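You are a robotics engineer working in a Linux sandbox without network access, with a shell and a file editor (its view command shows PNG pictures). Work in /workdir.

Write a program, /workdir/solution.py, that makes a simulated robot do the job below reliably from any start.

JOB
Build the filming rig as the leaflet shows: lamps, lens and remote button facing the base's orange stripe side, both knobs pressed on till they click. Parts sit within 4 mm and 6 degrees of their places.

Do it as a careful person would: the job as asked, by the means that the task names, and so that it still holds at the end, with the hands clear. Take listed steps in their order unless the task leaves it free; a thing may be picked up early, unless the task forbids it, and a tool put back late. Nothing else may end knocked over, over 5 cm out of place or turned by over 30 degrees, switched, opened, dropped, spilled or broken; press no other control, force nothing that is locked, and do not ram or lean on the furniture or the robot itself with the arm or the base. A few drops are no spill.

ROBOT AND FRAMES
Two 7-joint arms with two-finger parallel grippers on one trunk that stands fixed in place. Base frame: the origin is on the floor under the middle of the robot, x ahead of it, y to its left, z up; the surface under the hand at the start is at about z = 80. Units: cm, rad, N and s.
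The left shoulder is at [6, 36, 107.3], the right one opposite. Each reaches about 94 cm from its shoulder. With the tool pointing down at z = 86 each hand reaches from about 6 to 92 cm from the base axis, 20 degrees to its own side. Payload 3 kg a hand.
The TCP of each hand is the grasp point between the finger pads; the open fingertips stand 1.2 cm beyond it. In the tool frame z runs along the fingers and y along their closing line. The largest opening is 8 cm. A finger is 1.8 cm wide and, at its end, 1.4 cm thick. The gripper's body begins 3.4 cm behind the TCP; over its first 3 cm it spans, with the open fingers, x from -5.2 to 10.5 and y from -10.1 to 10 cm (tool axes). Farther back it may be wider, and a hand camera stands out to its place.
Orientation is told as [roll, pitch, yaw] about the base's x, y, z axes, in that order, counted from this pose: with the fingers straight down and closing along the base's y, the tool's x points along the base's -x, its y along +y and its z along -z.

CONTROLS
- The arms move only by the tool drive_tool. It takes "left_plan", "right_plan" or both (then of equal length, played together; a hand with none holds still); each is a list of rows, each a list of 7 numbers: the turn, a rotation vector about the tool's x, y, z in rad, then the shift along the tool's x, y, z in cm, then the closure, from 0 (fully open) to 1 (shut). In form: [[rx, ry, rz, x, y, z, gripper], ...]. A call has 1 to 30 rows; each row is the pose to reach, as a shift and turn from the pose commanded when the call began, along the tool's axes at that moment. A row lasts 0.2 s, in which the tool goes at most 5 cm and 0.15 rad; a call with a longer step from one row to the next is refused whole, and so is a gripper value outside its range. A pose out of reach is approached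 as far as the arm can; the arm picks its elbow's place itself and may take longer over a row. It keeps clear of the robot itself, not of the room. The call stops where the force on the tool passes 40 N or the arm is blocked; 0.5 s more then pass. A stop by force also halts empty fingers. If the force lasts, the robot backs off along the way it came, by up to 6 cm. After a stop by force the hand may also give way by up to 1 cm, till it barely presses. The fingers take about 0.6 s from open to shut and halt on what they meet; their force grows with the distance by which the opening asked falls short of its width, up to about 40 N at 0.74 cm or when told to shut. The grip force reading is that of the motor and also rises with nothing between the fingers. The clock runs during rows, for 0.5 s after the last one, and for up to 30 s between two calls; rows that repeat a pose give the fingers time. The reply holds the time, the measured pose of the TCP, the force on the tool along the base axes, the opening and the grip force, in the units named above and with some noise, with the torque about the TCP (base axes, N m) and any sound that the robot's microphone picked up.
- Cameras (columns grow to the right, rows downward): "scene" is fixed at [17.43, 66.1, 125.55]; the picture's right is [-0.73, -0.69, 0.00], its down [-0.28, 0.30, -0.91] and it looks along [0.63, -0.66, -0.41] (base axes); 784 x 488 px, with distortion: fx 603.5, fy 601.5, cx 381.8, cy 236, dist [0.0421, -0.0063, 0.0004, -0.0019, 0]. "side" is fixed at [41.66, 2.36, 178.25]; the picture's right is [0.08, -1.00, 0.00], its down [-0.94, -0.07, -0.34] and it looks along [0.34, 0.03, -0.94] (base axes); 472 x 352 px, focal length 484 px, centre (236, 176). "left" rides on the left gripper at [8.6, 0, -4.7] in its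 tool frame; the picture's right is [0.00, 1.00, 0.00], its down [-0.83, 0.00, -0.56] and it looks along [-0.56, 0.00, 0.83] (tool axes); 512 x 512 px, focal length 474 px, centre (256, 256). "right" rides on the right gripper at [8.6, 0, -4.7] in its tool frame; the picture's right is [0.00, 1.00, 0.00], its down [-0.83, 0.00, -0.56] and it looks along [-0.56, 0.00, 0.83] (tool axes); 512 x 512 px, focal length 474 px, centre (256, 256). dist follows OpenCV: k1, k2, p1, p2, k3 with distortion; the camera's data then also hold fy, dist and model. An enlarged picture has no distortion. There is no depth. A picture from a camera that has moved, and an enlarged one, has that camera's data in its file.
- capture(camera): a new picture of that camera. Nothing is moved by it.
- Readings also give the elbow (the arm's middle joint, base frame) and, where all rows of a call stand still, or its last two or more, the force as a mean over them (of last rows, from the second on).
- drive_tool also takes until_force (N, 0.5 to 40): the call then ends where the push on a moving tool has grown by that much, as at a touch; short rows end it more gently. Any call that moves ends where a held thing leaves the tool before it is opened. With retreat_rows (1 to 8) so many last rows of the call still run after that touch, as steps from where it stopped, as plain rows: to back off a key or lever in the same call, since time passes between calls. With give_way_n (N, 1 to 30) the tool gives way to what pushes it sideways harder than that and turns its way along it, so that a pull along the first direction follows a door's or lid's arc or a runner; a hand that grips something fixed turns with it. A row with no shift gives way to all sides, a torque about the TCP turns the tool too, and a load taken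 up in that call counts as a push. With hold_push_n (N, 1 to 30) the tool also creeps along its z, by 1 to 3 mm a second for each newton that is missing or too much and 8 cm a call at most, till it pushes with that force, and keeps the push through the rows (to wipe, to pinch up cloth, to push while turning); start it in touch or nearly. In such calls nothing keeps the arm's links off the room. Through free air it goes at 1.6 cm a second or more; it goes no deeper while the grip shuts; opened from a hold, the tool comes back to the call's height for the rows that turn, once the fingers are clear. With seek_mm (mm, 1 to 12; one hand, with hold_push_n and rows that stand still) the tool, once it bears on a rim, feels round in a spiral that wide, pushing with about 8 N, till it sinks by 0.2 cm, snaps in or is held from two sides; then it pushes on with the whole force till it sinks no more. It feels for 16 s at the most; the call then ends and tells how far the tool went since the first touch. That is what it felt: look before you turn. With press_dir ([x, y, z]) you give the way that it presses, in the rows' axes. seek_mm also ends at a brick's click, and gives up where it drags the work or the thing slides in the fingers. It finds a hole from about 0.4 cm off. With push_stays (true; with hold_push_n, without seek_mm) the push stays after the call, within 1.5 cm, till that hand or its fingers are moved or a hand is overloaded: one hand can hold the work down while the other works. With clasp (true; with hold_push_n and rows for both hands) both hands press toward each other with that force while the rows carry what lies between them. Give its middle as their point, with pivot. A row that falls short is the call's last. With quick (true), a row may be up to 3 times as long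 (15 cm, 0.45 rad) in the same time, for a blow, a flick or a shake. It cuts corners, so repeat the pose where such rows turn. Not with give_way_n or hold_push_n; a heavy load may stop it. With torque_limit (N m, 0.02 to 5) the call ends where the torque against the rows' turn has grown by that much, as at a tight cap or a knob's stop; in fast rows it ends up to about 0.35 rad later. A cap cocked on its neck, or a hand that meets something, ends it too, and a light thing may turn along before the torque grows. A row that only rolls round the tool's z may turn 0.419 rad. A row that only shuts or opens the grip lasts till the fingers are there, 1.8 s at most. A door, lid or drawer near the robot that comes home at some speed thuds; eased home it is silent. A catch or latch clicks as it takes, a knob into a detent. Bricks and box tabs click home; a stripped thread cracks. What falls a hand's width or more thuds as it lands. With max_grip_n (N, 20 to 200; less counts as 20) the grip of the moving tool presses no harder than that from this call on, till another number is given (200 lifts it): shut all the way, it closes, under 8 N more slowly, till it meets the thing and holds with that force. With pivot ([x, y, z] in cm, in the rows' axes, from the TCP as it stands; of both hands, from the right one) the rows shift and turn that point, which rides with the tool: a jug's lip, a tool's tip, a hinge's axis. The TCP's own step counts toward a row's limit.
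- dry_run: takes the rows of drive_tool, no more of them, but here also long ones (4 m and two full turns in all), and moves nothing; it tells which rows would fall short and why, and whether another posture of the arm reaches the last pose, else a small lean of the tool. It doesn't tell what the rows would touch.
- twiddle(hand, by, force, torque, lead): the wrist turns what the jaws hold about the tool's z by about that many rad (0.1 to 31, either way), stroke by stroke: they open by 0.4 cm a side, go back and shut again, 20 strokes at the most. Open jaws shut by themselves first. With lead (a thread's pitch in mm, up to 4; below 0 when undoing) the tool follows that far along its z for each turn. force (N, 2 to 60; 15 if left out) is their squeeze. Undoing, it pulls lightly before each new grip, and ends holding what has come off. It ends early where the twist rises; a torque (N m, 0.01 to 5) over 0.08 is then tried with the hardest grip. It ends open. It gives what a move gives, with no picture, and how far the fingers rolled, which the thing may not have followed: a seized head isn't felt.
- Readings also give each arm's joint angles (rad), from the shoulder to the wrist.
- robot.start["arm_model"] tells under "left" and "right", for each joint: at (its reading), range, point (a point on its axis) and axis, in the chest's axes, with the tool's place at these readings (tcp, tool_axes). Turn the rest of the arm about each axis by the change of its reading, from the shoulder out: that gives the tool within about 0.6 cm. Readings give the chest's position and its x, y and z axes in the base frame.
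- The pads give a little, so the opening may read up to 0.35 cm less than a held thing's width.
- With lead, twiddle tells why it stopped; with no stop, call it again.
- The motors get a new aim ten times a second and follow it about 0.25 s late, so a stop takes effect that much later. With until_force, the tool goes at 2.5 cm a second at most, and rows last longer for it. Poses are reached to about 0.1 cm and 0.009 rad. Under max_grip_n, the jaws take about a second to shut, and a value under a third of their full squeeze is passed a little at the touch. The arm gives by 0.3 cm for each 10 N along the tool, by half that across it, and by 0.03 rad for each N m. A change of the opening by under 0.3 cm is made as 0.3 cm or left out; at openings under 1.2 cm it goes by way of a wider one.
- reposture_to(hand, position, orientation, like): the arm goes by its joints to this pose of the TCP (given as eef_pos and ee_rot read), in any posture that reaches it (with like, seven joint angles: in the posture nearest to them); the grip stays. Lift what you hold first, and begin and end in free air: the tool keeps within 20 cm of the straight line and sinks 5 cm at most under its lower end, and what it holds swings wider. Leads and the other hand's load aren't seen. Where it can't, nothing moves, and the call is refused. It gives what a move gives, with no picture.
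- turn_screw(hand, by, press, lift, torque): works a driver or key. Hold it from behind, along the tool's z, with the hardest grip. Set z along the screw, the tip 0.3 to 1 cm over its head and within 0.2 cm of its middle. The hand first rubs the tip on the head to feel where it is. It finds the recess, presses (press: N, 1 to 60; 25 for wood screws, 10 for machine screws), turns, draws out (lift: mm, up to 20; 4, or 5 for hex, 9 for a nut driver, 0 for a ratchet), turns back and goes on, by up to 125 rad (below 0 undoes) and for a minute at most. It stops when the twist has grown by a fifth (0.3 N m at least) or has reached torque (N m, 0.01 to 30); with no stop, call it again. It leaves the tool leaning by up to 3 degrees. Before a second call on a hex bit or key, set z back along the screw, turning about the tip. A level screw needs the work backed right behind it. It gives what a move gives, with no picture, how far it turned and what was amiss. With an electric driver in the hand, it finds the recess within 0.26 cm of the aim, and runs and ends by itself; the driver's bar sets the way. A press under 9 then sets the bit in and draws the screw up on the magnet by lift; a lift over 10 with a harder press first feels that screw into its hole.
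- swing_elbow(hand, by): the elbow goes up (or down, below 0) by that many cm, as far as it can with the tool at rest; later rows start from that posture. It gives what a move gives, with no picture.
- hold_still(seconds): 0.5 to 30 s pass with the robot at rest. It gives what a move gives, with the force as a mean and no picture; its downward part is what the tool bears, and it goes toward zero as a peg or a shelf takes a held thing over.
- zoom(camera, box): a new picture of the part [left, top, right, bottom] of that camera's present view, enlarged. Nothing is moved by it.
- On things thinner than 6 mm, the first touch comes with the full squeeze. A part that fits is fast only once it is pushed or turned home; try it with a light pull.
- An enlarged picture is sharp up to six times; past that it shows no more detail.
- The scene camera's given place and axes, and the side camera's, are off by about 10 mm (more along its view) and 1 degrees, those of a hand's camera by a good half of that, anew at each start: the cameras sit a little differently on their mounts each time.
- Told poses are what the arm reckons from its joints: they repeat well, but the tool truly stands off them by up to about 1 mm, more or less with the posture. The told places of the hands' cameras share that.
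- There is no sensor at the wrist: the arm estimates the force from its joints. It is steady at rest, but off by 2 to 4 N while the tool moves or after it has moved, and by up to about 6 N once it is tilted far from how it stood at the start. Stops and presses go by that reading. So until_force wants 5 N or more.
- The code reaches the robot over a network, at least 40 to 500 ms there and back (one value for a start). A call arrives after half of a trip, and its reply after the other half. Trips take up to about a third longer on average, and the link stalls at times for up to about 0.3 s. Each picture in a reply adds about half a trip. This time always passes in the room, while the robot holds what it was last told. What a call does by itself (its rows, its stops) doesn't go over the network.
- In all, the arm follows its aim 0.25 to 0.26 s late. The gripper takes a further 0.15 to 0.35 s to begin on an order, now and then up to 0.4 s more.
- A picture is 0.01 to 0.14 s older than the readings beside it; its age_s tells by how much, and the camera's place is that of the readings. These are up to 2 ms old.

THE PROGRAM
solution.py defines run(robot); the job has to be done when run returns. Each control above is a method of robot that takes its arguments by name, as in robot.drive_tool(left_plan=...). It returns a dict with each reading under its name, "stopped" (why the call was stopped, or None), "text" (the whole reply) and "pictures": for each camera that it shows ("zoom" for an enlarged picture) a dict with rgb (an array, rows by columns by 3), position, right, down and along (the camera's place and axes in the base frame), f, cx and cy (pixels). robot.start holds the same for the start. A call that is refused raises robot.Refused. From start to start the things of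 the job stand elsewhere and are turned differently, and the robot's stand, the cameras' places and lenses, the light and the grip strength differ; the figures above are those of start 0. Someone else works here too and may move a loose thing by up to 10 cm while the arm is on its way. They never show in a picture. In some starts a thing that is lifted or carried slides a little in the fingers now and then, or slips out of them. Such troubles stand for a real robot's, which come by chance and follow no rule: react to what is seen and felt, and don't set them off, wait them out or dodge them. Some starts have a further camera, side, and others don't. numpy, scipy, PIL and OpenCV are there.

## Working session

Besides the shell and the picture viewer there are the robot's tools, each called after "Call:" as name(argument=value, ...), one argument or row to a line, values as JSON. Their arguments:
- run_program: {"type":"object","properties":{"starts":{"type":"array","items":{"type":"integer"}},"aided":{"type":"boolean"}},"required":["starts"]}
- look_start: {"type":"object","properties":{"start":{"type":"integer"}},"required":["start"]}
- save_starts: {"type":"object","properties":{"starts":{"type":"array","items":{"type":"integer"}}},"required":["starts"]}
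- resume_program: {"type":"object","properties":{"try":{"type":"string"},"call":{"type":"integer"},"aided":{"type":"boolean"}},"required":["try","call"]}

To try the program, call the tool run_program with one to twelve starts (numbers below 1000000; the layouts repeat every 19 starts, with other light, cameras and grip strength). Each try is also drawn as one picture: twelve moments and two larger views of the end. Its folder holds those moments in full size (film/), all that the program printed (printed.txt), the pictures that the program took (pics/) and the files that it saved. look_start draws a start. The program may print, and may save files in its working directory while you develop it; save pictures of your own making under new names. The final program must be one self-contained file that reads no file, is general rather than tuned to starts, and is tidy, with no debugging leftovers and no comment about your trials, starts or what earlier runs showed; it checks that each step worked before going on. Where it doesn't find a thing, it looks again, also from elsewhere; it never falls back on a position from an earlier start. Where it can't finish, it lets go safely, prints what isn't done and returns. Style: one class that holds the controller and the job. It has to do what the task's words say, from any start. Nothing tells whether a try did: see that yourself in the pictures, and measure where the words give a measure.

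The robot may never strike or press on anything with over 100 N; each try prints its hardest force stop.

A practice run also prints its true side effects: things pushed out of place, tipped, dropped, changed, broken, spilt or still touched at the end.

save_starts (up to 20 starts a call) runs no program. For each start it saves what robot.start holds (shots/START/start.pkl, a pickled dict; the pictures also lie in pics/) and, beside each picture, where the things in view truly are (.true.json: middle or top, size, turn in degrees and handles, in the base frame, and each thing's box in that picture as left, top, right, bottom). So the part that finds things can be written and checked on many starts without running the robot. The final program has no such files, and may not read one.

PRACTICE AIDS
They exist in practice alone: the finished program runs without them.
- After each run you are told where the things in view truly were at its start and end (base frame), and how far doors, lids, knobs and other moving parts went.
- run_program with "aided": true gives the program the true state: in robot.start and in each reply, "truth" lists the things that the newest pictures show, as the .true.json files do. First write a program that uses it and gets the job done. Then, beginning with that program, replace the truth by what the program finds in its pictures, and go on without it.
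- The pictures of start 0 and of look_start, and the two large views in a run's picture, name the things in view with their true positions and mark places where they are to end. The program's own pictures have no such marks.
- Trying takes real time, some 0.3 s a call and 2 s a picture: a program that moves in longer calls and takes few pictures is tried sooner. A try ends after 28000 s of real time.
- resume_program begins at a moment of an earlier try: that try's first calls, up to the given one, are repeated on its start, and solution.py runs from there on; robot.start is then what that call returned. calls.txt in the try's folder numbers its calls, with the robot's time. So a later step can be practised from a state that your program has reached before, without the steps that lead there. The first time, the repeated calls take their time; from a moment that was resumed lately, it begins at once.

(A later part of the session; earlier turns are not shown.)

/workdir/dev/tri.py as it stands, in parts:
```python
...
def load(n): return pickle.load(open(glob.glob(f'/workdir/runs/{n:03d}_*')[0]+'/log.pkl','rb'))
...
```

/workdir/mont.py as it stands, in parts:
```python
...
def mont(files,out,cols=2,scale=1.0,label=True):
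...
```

```bash
cd /workdir; ls; ls dev runs; cat dev/lib.py; cat dev/core.py
```

```text
dev
mont.py
pics
runs
shots
solution.py
start0
v
dev:
__pycache__
ba.py
core.py
fit1.py
fit2.py
fit3.py
he3.pkl
kin.py
lib.py
lm.py
models.py
tri.py

runs:
002_start0
003_start3
004_start3
005_start3
006_start0
006_start116
006_start26
006_start37
006_start44
006_start74
006_start88
006_start99
import numpy as np, pickle, cv2
from scipy.spatial.transform import Rotation as Rot
R0=np.diag([-1.,1,-1])
def T(R=np.eye(3),p=(0,0,0)):
    M=np.eye(4);M[:3,:3]=R;M[:3,3]=p;return M
def rpy(r,p,y): return Rot.from_euler('xyz',[r,p,y],degrees=True).as_matrix()@R0
def inv(M): return T(M[:3,:3].T,-M[:3,:3].T@M[:3,3])
CAM=T(np.array([[0,1,0],[-.8264,0,-.563],[-.563,0,.8264]]).T,[8.6,0,-4.7])
class Bot:
    def __init__(s,robot):
        s.r=robot;s.last=robot.start;s.grip={'left':0.,'right':0.};s.log=[]
    def pose(s,h):
        return T(Rot.from_euler('xyz',s.last[h+'_ee_rot']).as_matrix()@R0,s.last[h+'_eef_pos'])
    def rows(s,h,way,speed=4.5,turn=.14,grip=None):
        A=s.pose(h);Ai=inv(A);out=[];P=A
        g=s.grip[h] if grip is None else grip
        for B in way:
            rv=Rot.from_matrix(P[:3,:3].T@B[:3,:3]).as_rotvec()
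            n=max(1,int(np.ceil(max(np.linalg.norm(B[:3,3]-P[:3,3])/speed,np.linalg.norm(rv)/turn))))
            for k in range(1,n+1):
                M=Ai@T(P[:3,:3]@Rot.from_rotvec(rv*k/n).as_matrix(),P[:3,3]+(B[:3,3]-P[:3,3])*k/n)
                out.append([*Rot.from_matrix(M[:3,:3]).as_rotvec(),*M[:3,3],g])
            P=B
        return [[float(v) for v in r] for r in out]
    def move(s,h,*way,speed=4.5,grip=None,verbose=False,**kw):
        if grip is not None: s.grip[h]=grip
        for B in way:
            while True:
                rows=s.rows(h,[B],speed)
                s.last=s.r.drive_tool(**{h+'_plan':rows[:30]},**kw)
                if s.last['stopped'] or len(rows)<=30: break
            e=inv(B)@s.pose(h)
            print(h,'at',s.last[h+'_eef_pos'],'err',e[:3,3].round(2),Rot.from_matrix(e[:3,:3]).as_rotvec().round(3),'F',s.last[h+'_contact_force'],'w',s.last[h+'_grip_width'],s.last['stopped'],s.last.get('sound',''))
            if verbose: print(s.last['text'])
        return s.last
    def jaws(s,h,width,**kw):
        s.grip[h]=float(np.clip(1-width/8,0,1))
        s.last=s.r.drive_tool(**{h+'_plan':[[0,0,0,0,0,0,s.grip[h]]]},**kw)
        print(h,'jaws',width,s.last[h+'_grip_width'],s.last[h+'_gripper_force'],s.last['stopped'])
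    def shot(s,cam,box=None,tag=''):
        r=s.r.capture(camera=cam) if box is None else s.r.zoom(camera=cam,box=[float(b) for b in box])
        p=dict(list(r['pictures'].values())[0]);p['cam']=cam;p['tag']=tag
        if 'left_eef_pos' in r: s.last=r
        p['tool']={h:s.pose(h) for h in('left','right')};p['width']={h:s.last[h+'_grip_width'] for h in('left','right')}
        p['q']={h:s.last[h+'_joint angles'] for h in('left','right')}
        p['truth']=r.get('truth')
        s.log.append(p);return p
    def zoom_at(s,h,pt,half,tag=''):
        C=s.pose(h)@CAM;v=inv(C)@np.r_[pt,1];u=256+474*v[:2]/v[2];r=min(474*half/v[2],255)
        u=np.clip(u,r,512-r)
        return s.shot(h,[u[0]-r,u[1]-r,u[0]+r,u[1]+r],tag)
    def save(s): pickle.dump(s.log,open('log.pkl','wb'))
def view(pt,R,dist):
    """tool pose with orientation R whose camera looks at pt from dist"""
    C=R@CAM[:3,:3];c=np.array(pt)-C[:,2]*dist
    return T(R,c-R@CAM[:3,3])
from types import SimpleNamespace as NS
import itertools
import cv2
import numpy as np
from scipy.spatial.transform import Rotation

X, Y, Z = np.eye(3)


def pose(rot=None, pos=(0, 0, 0)):
    out = np.eye(4)
    out[:3, 3] = pos
    if rot is not None:
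        out[:3, :3] = rot
    return out


def inverse(m):
    out = np.array(m)
    out[..., :3, :3] = np.swapaxes(m[..., :3, :3], -1, -2)
    out[..., :3, 3] = -np.einsum('...ji,...j->...i', m[..., :3, :3], m[..., :3, 3])
    return out


def turn(vector):
    return cv2.Rodrigues(np.asarray(vector, float))[0]


def twist(x):
    return pose(turn(x[3:6]), x[:3])


def apply(m, points):
    return points @ m[:3, :3].T + m[:3, 3]


def unit(v):
    return v / (np.linalg.norm(v, axis=-1, keepdims=True) + 1e-12)


def dot(a, b):
    return (a * b).sum(-1)


def spread(a, b, step):
    n = int(np.linalg.norm(np.subtract(b, a)) / step + 0.63) or 1
    return a + np.outer((np.arange(n) + 0.5) / n, np.subtract(b, a))


def line(a, b, normal, other=None, bevel=0.0, step=0.3):
    """Edge samples: point, tangent, the normals of the two faces, bevel radius."""
    rest = np.r_[unit(np.subtract(b, a)), normal, normal if other is None else other, bevel]
    return [np.r_[p, rest] for p in spread(a, b, step)]


def rectangle(lo, hi, normal):
    """The outline of a flat mark or of a hole's mouth."""
    lo, hi = np.array(lo, float), np.array(hi, float)
    side = np.eye(3)[np.argmax(hi - lo)] * (hi - lo)
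    corners = [lo, lo + side, hi, hi - side, lo]
    return NS(edges=sum((line(a, b, normal) for a, b in zip(corners, corners[1:])), []))


def box(lo, hi, colour=None, bevel=0.0):
    centre, half = np.add(hi, lo) / 2, np.subtract(hi, lo) / 2
    inner, edges = half - bevel, []
    for k, s, t in itertools.product(range(3), (-1, 1), (-1, 1)):
        along, a, b = np.roll(np.eye(3), -k, 0) * [[1], [s], [t]]
        middle = centre + (a + b) * inner
        edges += line(middle - along * inner, middle + along * inner, a, b, bevel, max(0.3, half[k] / 14))
    return NS(edges=edges, solid=np.r_[centre, half])


def lathe(profile, colour=None, at=(0, 0, 0), axis=Z, smooth=False):
    """A solid of revolution; the (radius, height) profile runs from foot to top."""
    u = unit(np.cross(axis, Y))
    profile = np.array(profile, float)
    normals = unit(np.diff(profile, axis=0))[:, ::-1] * [1, -1]
    angles = np.arange(24) * np.pi / 12
    spokes = np.outer(np.cos(angles), u) + np.outer(np.sin(angles), np.cross(axis, u))
    edges, flanks = [], []
    for (r, h), a, b in zip(profile[1:-1], normals, normals[1:]):
        edges += [np.r_[at + r * s + h * axis, np.cross(axis, s), a[0] * s + a[1] * axis,
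                        b[0] * s + b[1] * axis, -1e-6 if smooth else 0] for s in spokes]
    for a, b, n in zip(profile, profile[1:], normals):
        if n[0] > 0.3:
            flanks += [np.r_[at + h * axis, axis, r, n, side] for r, h in spread(a, b, 0.3) for side in (-1, 1)]
    low, high = profile[:, 1].min(), profile[:, 1].max()
    half = np.abs(axis) * (high - low) / 2 + (1 - np.abs(axis)) * profile[:, 0].max()
    return NS(edges=edges, flanks=flanks, solid=np.r_[at + axis * (low + high) / 2, half])


def circle(radius, at, axis):
    return NS(edges=lathe([(radius + 1, 0), (radius, 0), (0, 0)], at=at, axis=axis).edges)


def shape(*pieces):
    edges, flanks, solids = [], [np.zeros(11)][:0], []
    for piece in pieces:
        if hasattr(piece, 'solid'):
            solids.append(piece.solid)
        edges += [np.r_[e, len(solids) - 1] for e in piece.edges]
        flanks += [np.r_[f, len(solids) - 1] for f in getattr(piece, 'flanks', ())]
    return NS(edges=np.array(edges), flanks=np.reshape(flanks, (-1, 11)), solids=np.array(solids))


def contour(form, eye):
    """All edge samples as seen from eye: points, tangents, weights (0: turned away), solid's number."""
    e, f = form.edges, form.flanks
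    point, a, b, bevel = e[:, :3], e[:, 6:9], e[:, 9:12], e[:, 12]
    fa, fb = dot(eye - point, a) - bevel, dot(eye - point, b) - bevel
    outline = fa * fb < 0
    normal = unit(np.where(outline[:, None], a * np.abs(fb)[:, None] + b * np.abs(fa)[:, None], a + b))
    crease = np.where(bevel < 0, 0, np.where(dot(a, b) > 0.99, 1, 0.5) / (1 + (bevel / 0.06) ** 2))
    weight = np.where(outline, 1, crease * (fa > 0))
    axis, radius, nr, nz = f[:, 3:6], f[:, 6], f[:, 7], f[:, 8]
    height = dot(eye - f[:, :3], axis)
    across = eye - f[:, :3] - height[:, None] * axis
    cos = (radius - nz * height / nr) / (np.linalg.norm(across, axis=1) + 1e-9)
    spoke = cos[:, None] * unit(across) + (f[:, 9] * np.sqrt(np.clip(1 - cos ** 2, 0, 1)))[:, None] * np.cross(axis, unit(across))
    return (np.r_[point + normal * bevel[:, None], f[:, :3] + spoke * radius[:, None]],
            np.r_[e[:, 3:6], axis * nr[:, None] - spoke * nz[:, None]],
            np.r_[weight, np.abs(cos) < 0.95], np.r_[e[:, 13], f[:, 10]].astype(int))


def blocked(points, eye, solids):
    """For each point and each box (centre, half size): does the box hide the point from eye?"""
    ray = (eye - points)[:, None] + 1e-9
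    middle = (solids[:, :3] - points[:, None]) / ray
    width = np.abs(solids[:, 3:] / ray)
    enter, leave = (middle - width).max(2), (middle + width).min(2)
    return (leave - np.maximum(enter, 0) > 0.002) & (enter < 1)


def own_contour(form, eye):
    points, tangents, weights, owner = contour(form, eye)
    keep = np.flatnonzero(weights > 0.02)
    hidden = blocked(points[keep], eye, form.solids) & (owner[keep, None] != np.arange(len(form.solids)))
    keep = keep[~hidden.any(1)]
    return points[keep], tangents[keep], weights[keep], keep


def project(picture, points):
    return points[..., :2] / np.maximum(points[..., 2:], 0.1) * picture.f + picture.centre


def prepare(p):
    rgb = p['rgb'].astype(np.float32)
    soft = cv2.GaussianBlur(rgb, (0, 0), 0.8)
    gx, gy = (cv2.Sobel(soft, cv2.CV_32F, *d, scale=1 / 8) for d in ((1, 0), (0, 1)))
    return NS(rgb=soft, gx=gx, gy=gy, f=p['f'], centre=np.array([p['cx'], p['cy']]) - 0.5,
              told=pose(np.c_[p['right'], p['down'], p['along']], p['position']))


def sample(image, pixels):
    pixels = pixels.astype(np.float32)
    return cv2.remap(image, pixels[..., 0], pixels[..., 1], cv2.INTER_LINEAR)


def match(picture, points, tangents, reach):
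    """Look across each projected edge sample for brightness steps within reach (cm)."""
    pixels = project(picture, points)
    along = unit(project(picture, points + 0.01 * tangents) - pixels)
    normal = along[:, ::-1] * [1, -1]
    scale = picture.f / np.maximum(points[:, 2], 0.1)
    n = int(np.clip(reach * np.median(scale), 3, 60)) + 1
    grid = pixels[:, None] + np.arange(-n, n + 1)[:, None] * normal[:, None]
    gx, gy = (sum(sample(g, grid + k * along[:, None]) for k in (-1.5, 0, 1.5)) / 3 for g in (picture.gx, picture.gy))
    nx, ny = normal.T[:, :, None, None].astype(np.float32)
    step, aslant = np.linalg.norm(gx * nx + gy * ny, axis=2), np.linalg.norm(gx * ny - gy * nx, axis=2)
    left, middle, right = step[:, :-2], step[:, 1:-1], step[:, 2:]
    peak = np.maximum(middle - 2 * aslant[:, 1:-1] - 0.7, 0) * (middle > left) * (middle >= right)
    offset = np.arange(1 - n, n) + 0.5 * (left - right) / np.minimum(left - 2 * middle + right, -1e-6)
    best = np.argsort(-peak, 1)[:, :5]
    peak, offset = np.take_along_axis(peak, best, 1), np.take_along_axis(offset, best, 1)
    return NS(pixels=pixels, normal=normal, scale=scale, offset=np.where(peak > 0, offset, 0), strength=peak / (peak + 4))


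def in_frame(picture, points, border=4):
    pixels = project(picture, points)
    size = np.array(picture.rgb.shape[1::-1])
    return (points[..., 2] > 2) & (pixels > border).all(-1) & (pixels < size - border).all(-1)
```

```bash
cd /workdir; cat dev/models.py dev/ba.py dev/kin.py solution.py mont.py dev/lm.py
```

```text
from core import *
def cb(hx,hy,z0,z1,b=0.,x=0,y=0): return box((x-hx,y-hy,z0),(x+hx,y+hy,z1),None,b)
def rc(hx,hy,z,n=Z,x=0,y=0): return rectangle((x-hx,y-hy,z),(x+hx,y+hy,z),n)
D={}
D['base']=(dict(hx=5,hy=15,h=1.5,b=.3,sx=1.8,sy=11,so=1.3,si=.9,sh=4,sb=.08,mx=-2.5,my=5.6,mo=1.25,mi=.93,mh=3.3,rx=-2.5,ry=-5.6,rox=1,roy=1.95,rix=.7,riy=1.6,rh=3,oy=2,oz0=.4,oz1=1.1),
 lambda d:shape(cb(d.hx,d.hy,0,d.h,d.b),rectangle((-d.hx-.02,-d.oy,d.oz0),(-d.hx-.02,d.oy,d.oz1),-X),
  *[p for y in(-d.sy,0,d.sy) for p in(cb(d.so,d.so,d.h-.1,d.sh,d.sb,d.sx,y),rc(d.si,d.si,d.sh,Z,d.sx,y))],
  lathe([(0,d.h),(d.mo,d.h),(d.mo,d.mh),(d.mi,d.mh),(0,d.mh)],at=(d.mx,d.my,0)),
  cb(d.rox,d.roy,d.h-.1,d.rh,d.sb,d.rx,d.ry),rc(d.rix,d.riy,d.rh,Z,d.rx,d.ry)))
D['lamp']=(dict(hx=1.3,hy=2.8,h=6,b=.08,px=3.4,py=2.3,ph=3,pix0=1.35,pix=3.1,piy=2.0,pr=.25,pinh=7,pinx=0,fx=2.1,fy=2.45,fh=5.6,lx=1.8,ly=2.1,ho=.88,hox=0,sill=.4),
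 lambda d:shape(cb(d.hx,d.hy,0,d.h,d.b),rc(d.ho,d.ho,0,-Z,d.hox),box((d.hx-.1,-d.py,0),(d.px,d.py,d.ph),None,.05),rectangle((d.pix0,-d.piy,d.ph),(d.pix,d.piy,d.ph),Z),
  lathe([(0,d.h),(d.pr,d.h),(d.pr,d.pinh),(0,d.pinh)],at=(d.pinx,0,0)),
  box((-d.fx,d.fy,0),(-d.hx,d.hy,d.fh),None,.04),box((-d.fx,-d.hy,0),(-d.hx,-d.fy,d.fh),None,.04),
  box((-d.fx,d.ly,0),(-d.lx,d.fy,d.fh),None,.04),box((-d.fx,-d.fy,0),(-d.lx,-d.ly,d.fh),None,.04),box((-d.fx,-d.ly,0),(-d.hx,d.ly,d.sill),None,.04)))
D['cradle']=(dict(hx=1.8,hy=3.1,z0=1.8,h=3.5,b=.08,ix=1.5,iy=2.8,fo=1.25,fi=.88,floor=2.2),
 lambda d:shape(cb(d.hx,d.hy,d.z0,d.h,d.b),rc(d.ix,d.iy,d.h),cb(d.fo,d.fo,0,d.z0+.1,d.b),rc(d.fi,d.fi,0,-Z)))
D['camera']=(dict(hx=1.35,hy=2.7,h=4.5,b=.3,lr=1.15,lx=2.2,ly=-.7,lz=2.9,by=1.5,bx=0,br=.4),
 lambda d:shape(cb(d.hx,d.hy,0,d.h,d.b),circle(d.br,(d.bx,d.by,d.h+.06),Z),lathe([(0,d.hx),(d.lr,d.hx),(d.lr,d.lx),(0,d.lx)],at=(0,d.ly,d.lz),axis=-X)))
D['remote']=(dict(hx=.6,hy=1.5,h=5.2,b=.2,bz=3.7,br=.75),
 lambda d:shape(cb(d.hx,d.hy,0,d.h,d.b),circle(d.br,(-d.hx-.03,0,d.bz),-X)))
D['battery']=(dict(hx=.8,hy=1.9,h=5.2,b=.15,s0=4.3,s1=4.55),
 lambda d:shape(cb(d.hx,d.hy,0,d.h,d.b),cb(d.hx+.02,d.hy+.02,d.s0,d.s1,0)))
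D['filter']=(dict(hx=.15,hy=2.35,h=5.4,ty=1,th=7.8),
 lambda d:shape(cb(d.hx,d.hy,0,d.h,.03),cb(d.hx,d.ty,d.h-.1,d.th,.03)))
D['long']=(dict(hx=.8,h=11),lambda d:shape(cb(d.hx,d.hx,0,d.h,.05)))
D['short']=(dict(hx=.8,h=7),lambda d:shape(cb(d.hx,d.hx,0,d.h,.05)))
D['mic']=(dict(r=.8,z=4.6,R=.9,z2=7.0,rt=.7,h=7.3),lambda d:shape(lathe([(0,0),(d.r,0),(d.r,d.z),(0,d.z)]),lathe([(0,d.z),(d.R,d.z),(d.R,d.z2),(d.rt,d.h),(0,d.h)])))
D['knob']=(dict(r=.875,z=1.38,rt=.76,h=1.5,hi=.37),lambda d:shape(lathe([(0,0),(d.hi,0),(d.r,0),(d.r,d.z),(d.rt,d.h),(0,d.h)])))
D['shield']=(dict(hi=1.,r0=1.45,r=1.7,z1=.35,z2=3.0,r3=1.35,z3=3.7,r4=.7,z4=4.1,h=4.2),lambda d:shape(lathe([(0,0),(d.r0,0),(d.r,d.z1),(d.r,d.z2),(d.r3,d.z3),(d.r4,d.z4),(0,d.h)],smooth=True),circle(d.hi,(0,0,0),-Z)))
D['rackL']=(dict(hx=12,hy=2,h=2),lambda d:shape(cb(d.hx,d.hy,0,d.h)))
D['rackR']=(dict(hx=9.5,hy=3.2,h=2),lambda d:shape(cb(d.hx,d.hy,0,d.h)))
D['mat']=(dict(hx=13.5,hy=39.5,h=.5),lambda d:shape(cb(d.hx,d.hy,-d.h,0)))
D['lamp']=(dict(hx=1.3,hy=2.8,h=6.2,b=.1,px=3.35,py=2.3,ph=2.8,pix0=1.3,pix=3.0,piy=1.95,pr=.3,pz=6.85,pt=.2,pinh=7,pinx=0.1,fx=2.05,fy=2.4,fh=5.8,lx=1.73,ly=2.0,ho=.88,hox=0,hoy=0,sill=.4),
 lambda d:shape(cb(d.hx,d.hy,0,d.h,d.b),rc(d.ho,d.ho,0,-Z,d.hox,d.hoy),box((d.hx-.1,-d.py,0),(d.px,d.py,d.ph),None,.05),rectangle((d.pix0,-d.piy,d.ph),(d.pix,d.piy,d.ph),Z),
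  lathe([(0,d.h),(d.pr,d.h),(d.pr,d.pz),(d.pt,d.pinh),(0,d.pinh)],at=(d.pinx,0,0)),
  box((-d.fx,d.fy,0),(-d.hx,d.hy,d.fh),None,.04),box((-d.fx,-d.hy,0),(-d.hx,-d.fy,d.fh),None,.04),
  box((-d.fx,d.ly,0),(-d.lx,d.fy,d.fh),None,.04),box((-d.fx,-d.fy,0),(-d.lx,-d.ly,d.fh),None,.04),box((-d.fx,-d.ly,0),(-d.hx,d.ly,d.sill),None,.04)))
D['cradle'][0].update(z0=1.9,fo=1.28);D['knob'][0].update(r=.9,z=1.4,rt=.8,hi=.4);D['shield'][0].update(r0=1.5,z1=.4,z2=2.8,r3=1.45,z3=3.6,hi=1.05)
def make(k,**kw): return D[k][1](NS(**{**D[k][0],**kw}))
import sys,json
from models import *
from tri import load
np.set_printoptions(precision=3,suppress=True,linewidth=170)
def pics(n):
    out=[]
    for p in load(n):
        q=prepare(p);q.cam=p['cam'];q.tag=p['tag'];q.tool=p['tool'];q.raw=p['rgb'];q.width=p['width'];out.append(q)
    return out
def draw(p,items,z=1):
    im=cv2.resize(p.raw[...,::-1],None,fx=z,fy=z,interpolation=cv2.INTER_CUBIC).copy()
    for form,rel in items:
        P,Tn,W,k=own_contour(form,inverse(rel)[:3,3]);P=apply(rel,P);ok=in_frame(p,P)
        for u,w in zip(project(p,P[ok]),W[ok]): cv2.circle(im,tuple(((u+.5)*z*16-8).astype(int)),16,(0,255,0) if w>.6 else (255,0,255),-1,cv2.LINE_AA,4)
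    return im
def solve(sights,x,sig,reaches,x0=None):
    """sights: (picture, form(x), rel(x), params, blockers(x))"""
    x=x.copy();x0=x.copy() if x0 is None else x0
    for reach in reaches:
        S=[]
        for p,form,rel,dep,blk in sights:
            R=rel(x);eye=inverse(R)[:3,3];F=form(x)
            P,Tn,W,k=own_contour(F,eye);Pc=apply(R,P);ok=in_frame(p,Pc)
            if ok.sum()<5: continue
            for sol,M in blk(x):
                Mi=inverse(M);ok&=~blocked(apply(Mi,Pc),Mi[:3,3],sol).any(1)
            if ok.sum()<5: continue
            k=k[ok];m=match(p,Pc[ok],Tn[ok]@R[:3,:3].T,reach*1.5)
            J=np.zeros((len(k),len(x)))
            for j in dep:
                y=x.copy();y[j]+=1e-4;R2=rel(y);F2=form(y)
                if len(F2.edges)!=len(F.edges) or len(F2.flanks)!=len(F.flanks): continue
                P2=contour(F2,eye)[0][k] if F2 is not F else P[ok]
                J[:,j]=dot(project(p,apply(R2,P2))-m.pixels,m.normal)/1e-4/m.scale
            S.append((J,m.offset/m.scale[:,None],m.strength,W[ok],m.scale))
        J,O,St,W,sc=[np.concatenate(a) for a in zip(*S)]
        dx=np.zeros(len(x))
        for it in range(6):
            r=O-(J@dx)[:,None];c=np.maximum(reach*(1-.1*it),1.2/sc)[:,None];g=St/(1+(r/c*2)**2)**2;b=g.argmax(1);i=np.arange(len(b))
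            w=g[i,b]*W/(.02**2+(.6/sc)**2)
            H=J.T@(J*w[:,None])+np.diag(1/sig**2)
            dx=np.linalg.solve(H,J.T@(w*O[i,b])-(x-x0)/sig**2)
        x+=dx
    print('n',len(b),'inl',(g[i,b]>.25).mean().round(2),'med',np.median(np.abs(r[i,b])).round(4))
    return x,np.sqrt(np.diag(np.linalg.inv(H)))
import numpy as np,pickle,time
from lib import *
st=pickle.load(open('/workdir/shots/0/start.pkl','rb'))
def skew(a): return np.array([[0,-a[2],a[1]],[a[2],0,-a[0]],[-a[1],a[0],0]])
class Arm:
    def __init__(s,h):
        m=st['arm_model'][h];s.at=np.array(m['at']);s.lim=np.array(m['range'])
        s.pt=np.array(m['point'])+[0,0,107.3];s.ax=np.array(m['axis']);s.ax/=np.linalg.norm(s.ax,axis=1)[:,None]
        s.tool=T(np.array(m['tool_axes']).T,np.array(m['tcp'])+[0,0,107.3])
    def fk(s,q):
        n=len(q);R=np.tile(np.eye(3),(n,1,1));t=np.zeros((n,3));P=[];A=[]
        for j in range(7):
            P.append(R@s.pt[j]+t);A.append(R@s.ax[j]);K=skew(s.ax[j]);d=(q[:,j]-s.at[j])[:,None,None]
            R=R@(np.eye(3)+np.sin(d)*K+(1-np.cos(d))*K@K);t=P[-1]-R@s.pt[j]
        return R@s.tool[:3,:3],R@s.tool[:3,3]+t,np.stack(P,1),np.stack(A,1)
    def ik(s,M,it=60,margin=.1):
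        q=np.tile(s.at,(len(M),1))
        for _ in range(it):
            R,p,P,A=s.fk(q)
            e=np.c_[(M[:,:3,3]-p)/30,Rot.from_matrix(M[:,:3,:3]@R.transpose(0,2,1)).as_rotvec()]
            J=np.concatenate([np.cross(A,p[:,None]-P)/30,A],2)
            n=np.linalg.norm(e,axis=1,keepdims=True)
            dq=J@np.linalg.solve(J.transpose(0,2,1)@J+1e-3*np.eye(6),(e*np.minimum(1,.3/(n+1e-9)))[...,None])
            q=np.clip(q+dq[...,0],s.lim[:,0]+margin,s.lim[:,1]-margin)
        return q,n[:,0]<.003
if __name__=='__main__':
    for h,sg in(('left',1),('right',-1)):
        a=Arm(h);print(h,a.lim.round(2).tolist())
        for z in (84,92,100):
          for o in((0,0,0),(0,-15,0),(0,-30,0),(0,-45,0),(-20*sg,0,0),(-40*sg,0,0),(0,-30,-90*sg),(0,-45,-90*sg)):
            out=[]
            for y in(36,16,5,-6,-16,-26):
                xs=np.arange(55,100,.5);M=np.array([T(rpy(*o),[x,sg*y,z]) for x in xs])
                q,ok=a.ik(M);out.append(xs[ok].max() if ok.any() else 0)
            print(z,o,out)
        break
import sys; sys.path.insert(0,'/workdir/dev')
from lib import *
def run(robot):
    b=Bot(robot)
    tr=robot.start['truth']
    B=np.array([t for t in tr if t['name']=='rig base'][0]['centre'])-[0,0,2]
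    try:
        b.move('right',T(rpy(0,0,0),[40,-45,114]),grip=.375)
        for h,s in(('left',1),('right',-1)):
            for pt,yaw,pitch,d in(([56,32*s-3,80],0,8,46),([56,4*s-3,80],0,8,46),(B,40*s,-5,36),(B,-55*s,5,36),(B+[-3,27*s,0],-60*s,5,40)):
                b.move(h,view(pt,rpy(0,pitch,yaw),d),grip=.375)
                p=b.shot(h,[0,0,512,512]);p['truth0']=tr;print(p['f'],p['cx'],p['rgb'].shape,p['age_s'])
            if h=='left': b.move(h,T(rpy(0,0,0),[40,45*s,114]))
    finally: b.save()
import sys, cv2, numpy as np
def mont(files,out,cols=2,scale=1.0,label=True):
    ims=[cv2.imread(f) if isinstance(f,str) else f for f in files]
    ims=[cv2.resize(i,None,fx=scale,fy=scale,interpolation=cv2.INTER_CUBIC if scale>1 else cv2.INTER_AREA) for i in ims]
    H=max(i.shape[0] for i in ims);W=max(i.shape[1] for i in ims)
    rows=(len(ims)+cols-1)//cols
    M=np.zeros((H*rows,W*cols,3),np.uint8)
    for k,i in enumerate(ims):
        y,x=k//cols*H,k%cols*W
        M[y:y+i.shape[0],x:x+i.shape[1]]=i
        if label and isinstance(files[k],str): cv2.putText(M,files[k].split('/')[-1][:-4],(x+3,y+12),0,.45,(0,255,255),1)
    cv2.imwrite(out,M)
if __name__=='__main__':
    mont(sys.argv[4:],sys.argv[1],int(sys.argv[2]),float(sys.argv[3]))
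import sys,pickle,cv2,glob
sys.path.insert(0,'/workdir')
from mont import mont
run=glob.glob(f'/workdir/runs/{int(sys.argv[1]):03d}_*')[0]
L=pickle.load(open(run+'/log.pkl','rb'))
idx=eval('list(%s)'%sys.argv[5])
ims=[]
for i in idx:
    im=L[i]['rgb'][...,::-1].copy();cv2.putText(im,str(i),(3,16),0,.6,(0,255,255),2);ims.append(im)
mont(ims,sys.argv[2],int(sys.argv[3]),float(sys.argv[4]))
```

View /workdir/start0/pics/000_scene.png

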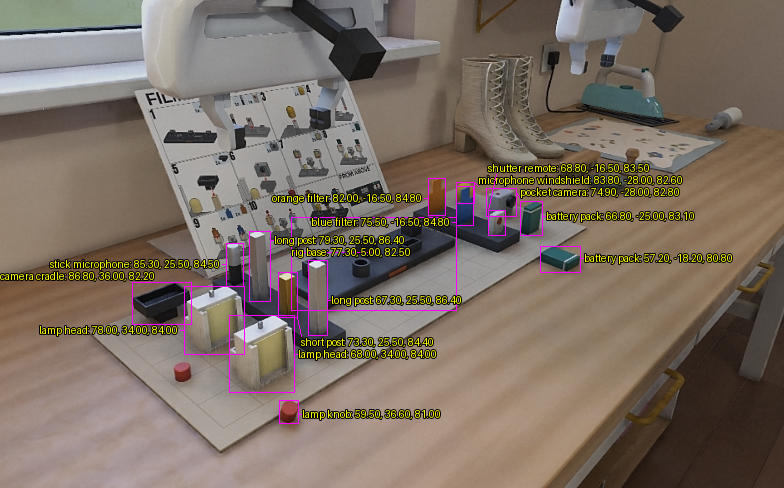

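```bash
cd /workdir; cat > dev/sv.py <<'E'
import sys,pickle,cv2
sys.path.insert(0,'/workdir')
from mont import mont
L=pickle.load(open(f'/workdir/runs/{sys.argv[1]}/log.pkl','rb'))
idx=eval('list(%s)'%sys.argv[5])
ims=[]
for i in idx:
    im=L[i]['rgb'][...,::-1].copy();cv2.putText(im,str(i),(3,16),0,.6,(0,255,255),2);ims.append(im)
mont(ims,sys.argv[2],int(sys.argv[3]),float(sys.argv[4]))
E
python3 dev/sv.py 006_start0 v/a.png 4 0.8 "range(10)"; python3 dev/sv.py 006_start26 v/b.png 4 0.8 "range(10)"; cat runs/006_start0/printed.txt | head -40; python3 - <<'E'
import pickle
L=pickle.load(open('/workdir/runs/006_start0/log.pkl','rb'))
for t in L[0]['truth0']: print(t)
print(L[0].keys())
E
```

```text
right at [39.92, -44.96, 113.96] err [0.08 0.04 0.04] [-0.004 -0.004 -0.002] F [3.5, 1.3, -0.6] w 5.02 None 
left at [43.5, 29.0, 115.37] err [0.   0.   0.03] [ 0.    -0.006 -0.002] F [1.8, 0.0, -2.0] w 5.02 None 
473.9 256.0 (512, 512, 3) 0.015
left at [43.44, 0.95, 115.32] err [ 0.06 -0.05  0.09] [-0.003  0.007  0.005] F [0.6, -0.1, -1.2] w 5.02 None 
473.9 256.0 (512, 512, 3) 0.037
left at [66.77, -3.76, 104.59] err [-0.12  0.06 -0.14] [-0.004 -0.002 -0.007] F [0.9, -0.7, 0.0] w 5.02 None 
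473.9 256.0 (512, 512, 3) 0.036
left at [71.97, 12.74, 106.33] err [-0.06  0.07  0.14] [ 0.003 -0.007  0.005] F [0.2, -1.1, -1.4] w 5.02 None 
473.9 256.0 (512, 512, 3) 0.043
left at [68.6, 41.82, 110.22] err [-0.02 -0.03 -0.26] [ 0.    -0.    -0.001] F [-0.3, -1.4, -0.2] w 5.02 None 
473.9 256.0 (512, 512, 3) 0.021
left at [39.86, 44.99, 113.81] err [ 0.14 -0.01  0.19] [-0.003  0.    -0.002] F [0.7, 0.9, -1.4] w 5.02 None 
right at [43.49, -34.96, 115.37] err [0.01 0.04 0.03] [ 0.002  0.001 -0.   ] F [2.7, -0.4, 0.2] w 5.02 None 
473.9 256.0 (512, 512, 3) 0.017
right at [43.52, -7.17, 115.45] err [-0.01 -0.17 -0.05] [ 0.    -0.001  0.   ] F [1.5, -0.3, 0.6] w 5.02 None 
473.9 256.0 (512, 512, 3) 0.019
right at [66.76, 13.98, 104.55] err [ 0.03  0.1  -0.11] [ 0.002  0.    -0.004] F [2.2, -0.6, -0.1] w 5.02 None 
473.9 256.0 (512, 512, 3) 0.022
right at [71.79, -2.75, 106.47] err [0.07 0.07 0.01] [ 0.    -0.007 -0.001] F [1.8, 1.1, -1.0] w 5.02 None 
473.9 256.0 (512, 512, 3) 0.039
right at [68.5, -31.76, 110.05] err [-0.04  0.14 -0.09] [-0.     0.002  0.005] F [1.8, 1.1, -0.3] w 5.02 None 
473.9 256.0 (512, 512, 3) 0.047
{'name': 'rig base', 'centre': [77.3, 5.0, 82.5], 'size': [30.0, 10.0, 4.0], 'yaw': -90.0, 'tilt': 0, 'foot_top_z': [80.5, 84.5]}
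{'name': 'long post', 'centre': [67.3, 25.5, 86.4], 'size': [1.6, 1.6, 11.0], 'yaw': -90.0, 'tilt': 0, 'foot_top_z': [80.9, 91.9]}
{'name': 'long post', 'centre': [79.3, 25.5, 86.4], 'size': [1.6, 1.6, 11.0], 'yaw': -90.0, 'tilt': 0, 'foot_top_z': [80.9, 91.9]}
{'name': 'short post', 'centre': [73.3, 25.5, 84.4], 'size': [1.6, 1.6, 7.0], 'yaw': -90.0, 'tilt': 0, 'foot_top_z': [80.9, 87.9]}
{'name': 'lamp head', 'centre': [68.0, 34.0, 84.0], 'size': [5.6, 5.4, 7.0], 'yaw': -90.0, 'tilt': 0, 'foot_top_z': [80.5, 87.5]}
{'name': 'battery pack', 'centre': [66.8, -25.0, 83.1], 'size': [3.8, 1.6, 5.2], 'yaw': -90.0, 'tilt': 0, 'foot_top_z': [80.5, 85.7]}
{'name': 'orange filter', 'centre': [82.0, -16.5, 84.8], 'size': [4.7, 0.3, 7.8], 'yaw': -90.0, 'tilt': 4, 'foot_top_z': [80.9, 88.7]}
{'name': 'lamp head', 'centre': [78.0, 34.0, 84.0], 'size': [5.6, 5.4, 7.0], 'yaw': -90.0, 'tilt': 0, 'foot_top_z': [80.5, 87.5]}
{'name': 'battery pack', 'centre': [57.2, -18.2, 80.8], 'size': [3.8, 1.6, 5.2], 'yaw': -93.0, 'tilt': 90, 'foot_top_z': [80.0, 81.6]}
{'name': 'blue filter', 'centre': [75.5, -16.5, 84.8], 'size': [4.7, 0.3, 7.8], 'yaw': -90.0, 'tilt': 4, 'foot_top_z': [80.9, 88.7]}
{'name': 'camera cradle', 'centre': [86.8, 36.0, 82.2], 'size': [6.2, 3.6, 3.5], 'yaw': -90.0, 'tilt': 0, 'foot_top_z': [80.5, 84.0]}
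{'name': 'pocket camera', 'centre': [74.9, -28.0, 82.8], 'size': [5.4, 3.6, 4.6], 'yaw': -90.0, 'tilt': 0, 'foot_top_z': [80.5, 85.1]}
{'name': 'stick microphone', 'centre': [85.3, 25.5, 84.5], 'size': [1.8, 1.8, 7.3], 'yaw': -90.0, 'tilt': 0, 'foot_top_z': [80.9, 88.2]}
{'name': 'microphone windshield', 'centre': [83.8, -28.0, 82.6], 'size': [3.4, 3.4, 4.2], 'yaw': -90.0, 'tilt': 0, 'foot_top_z': [80.5, 84.7]}
{'name': 'shutter remote', 'centre': [68.8, -16.5, 83.5], 'size': [3.0, 1.2, 5.2], 'yaw': -90.0, 'tilt': 0, 'foot_top_z': [80.9, 86.1]}
{'name': 'lamp knob', 'centre': [59.5, 36.6, 81.0], 'size': [1.8, 1.7, 1.5], 'yaw': -54.0, 'tilt': 20, 'foot_top_z': [79.9, 82.1]}
dict_keys(['position', 'right', 'down', 'along', 'f', 'cx', 'cy', 'age_s', 'rgb', 'cam', 'tag', 'tool', 'width', 'q', 'truth', 'truth0'])
```

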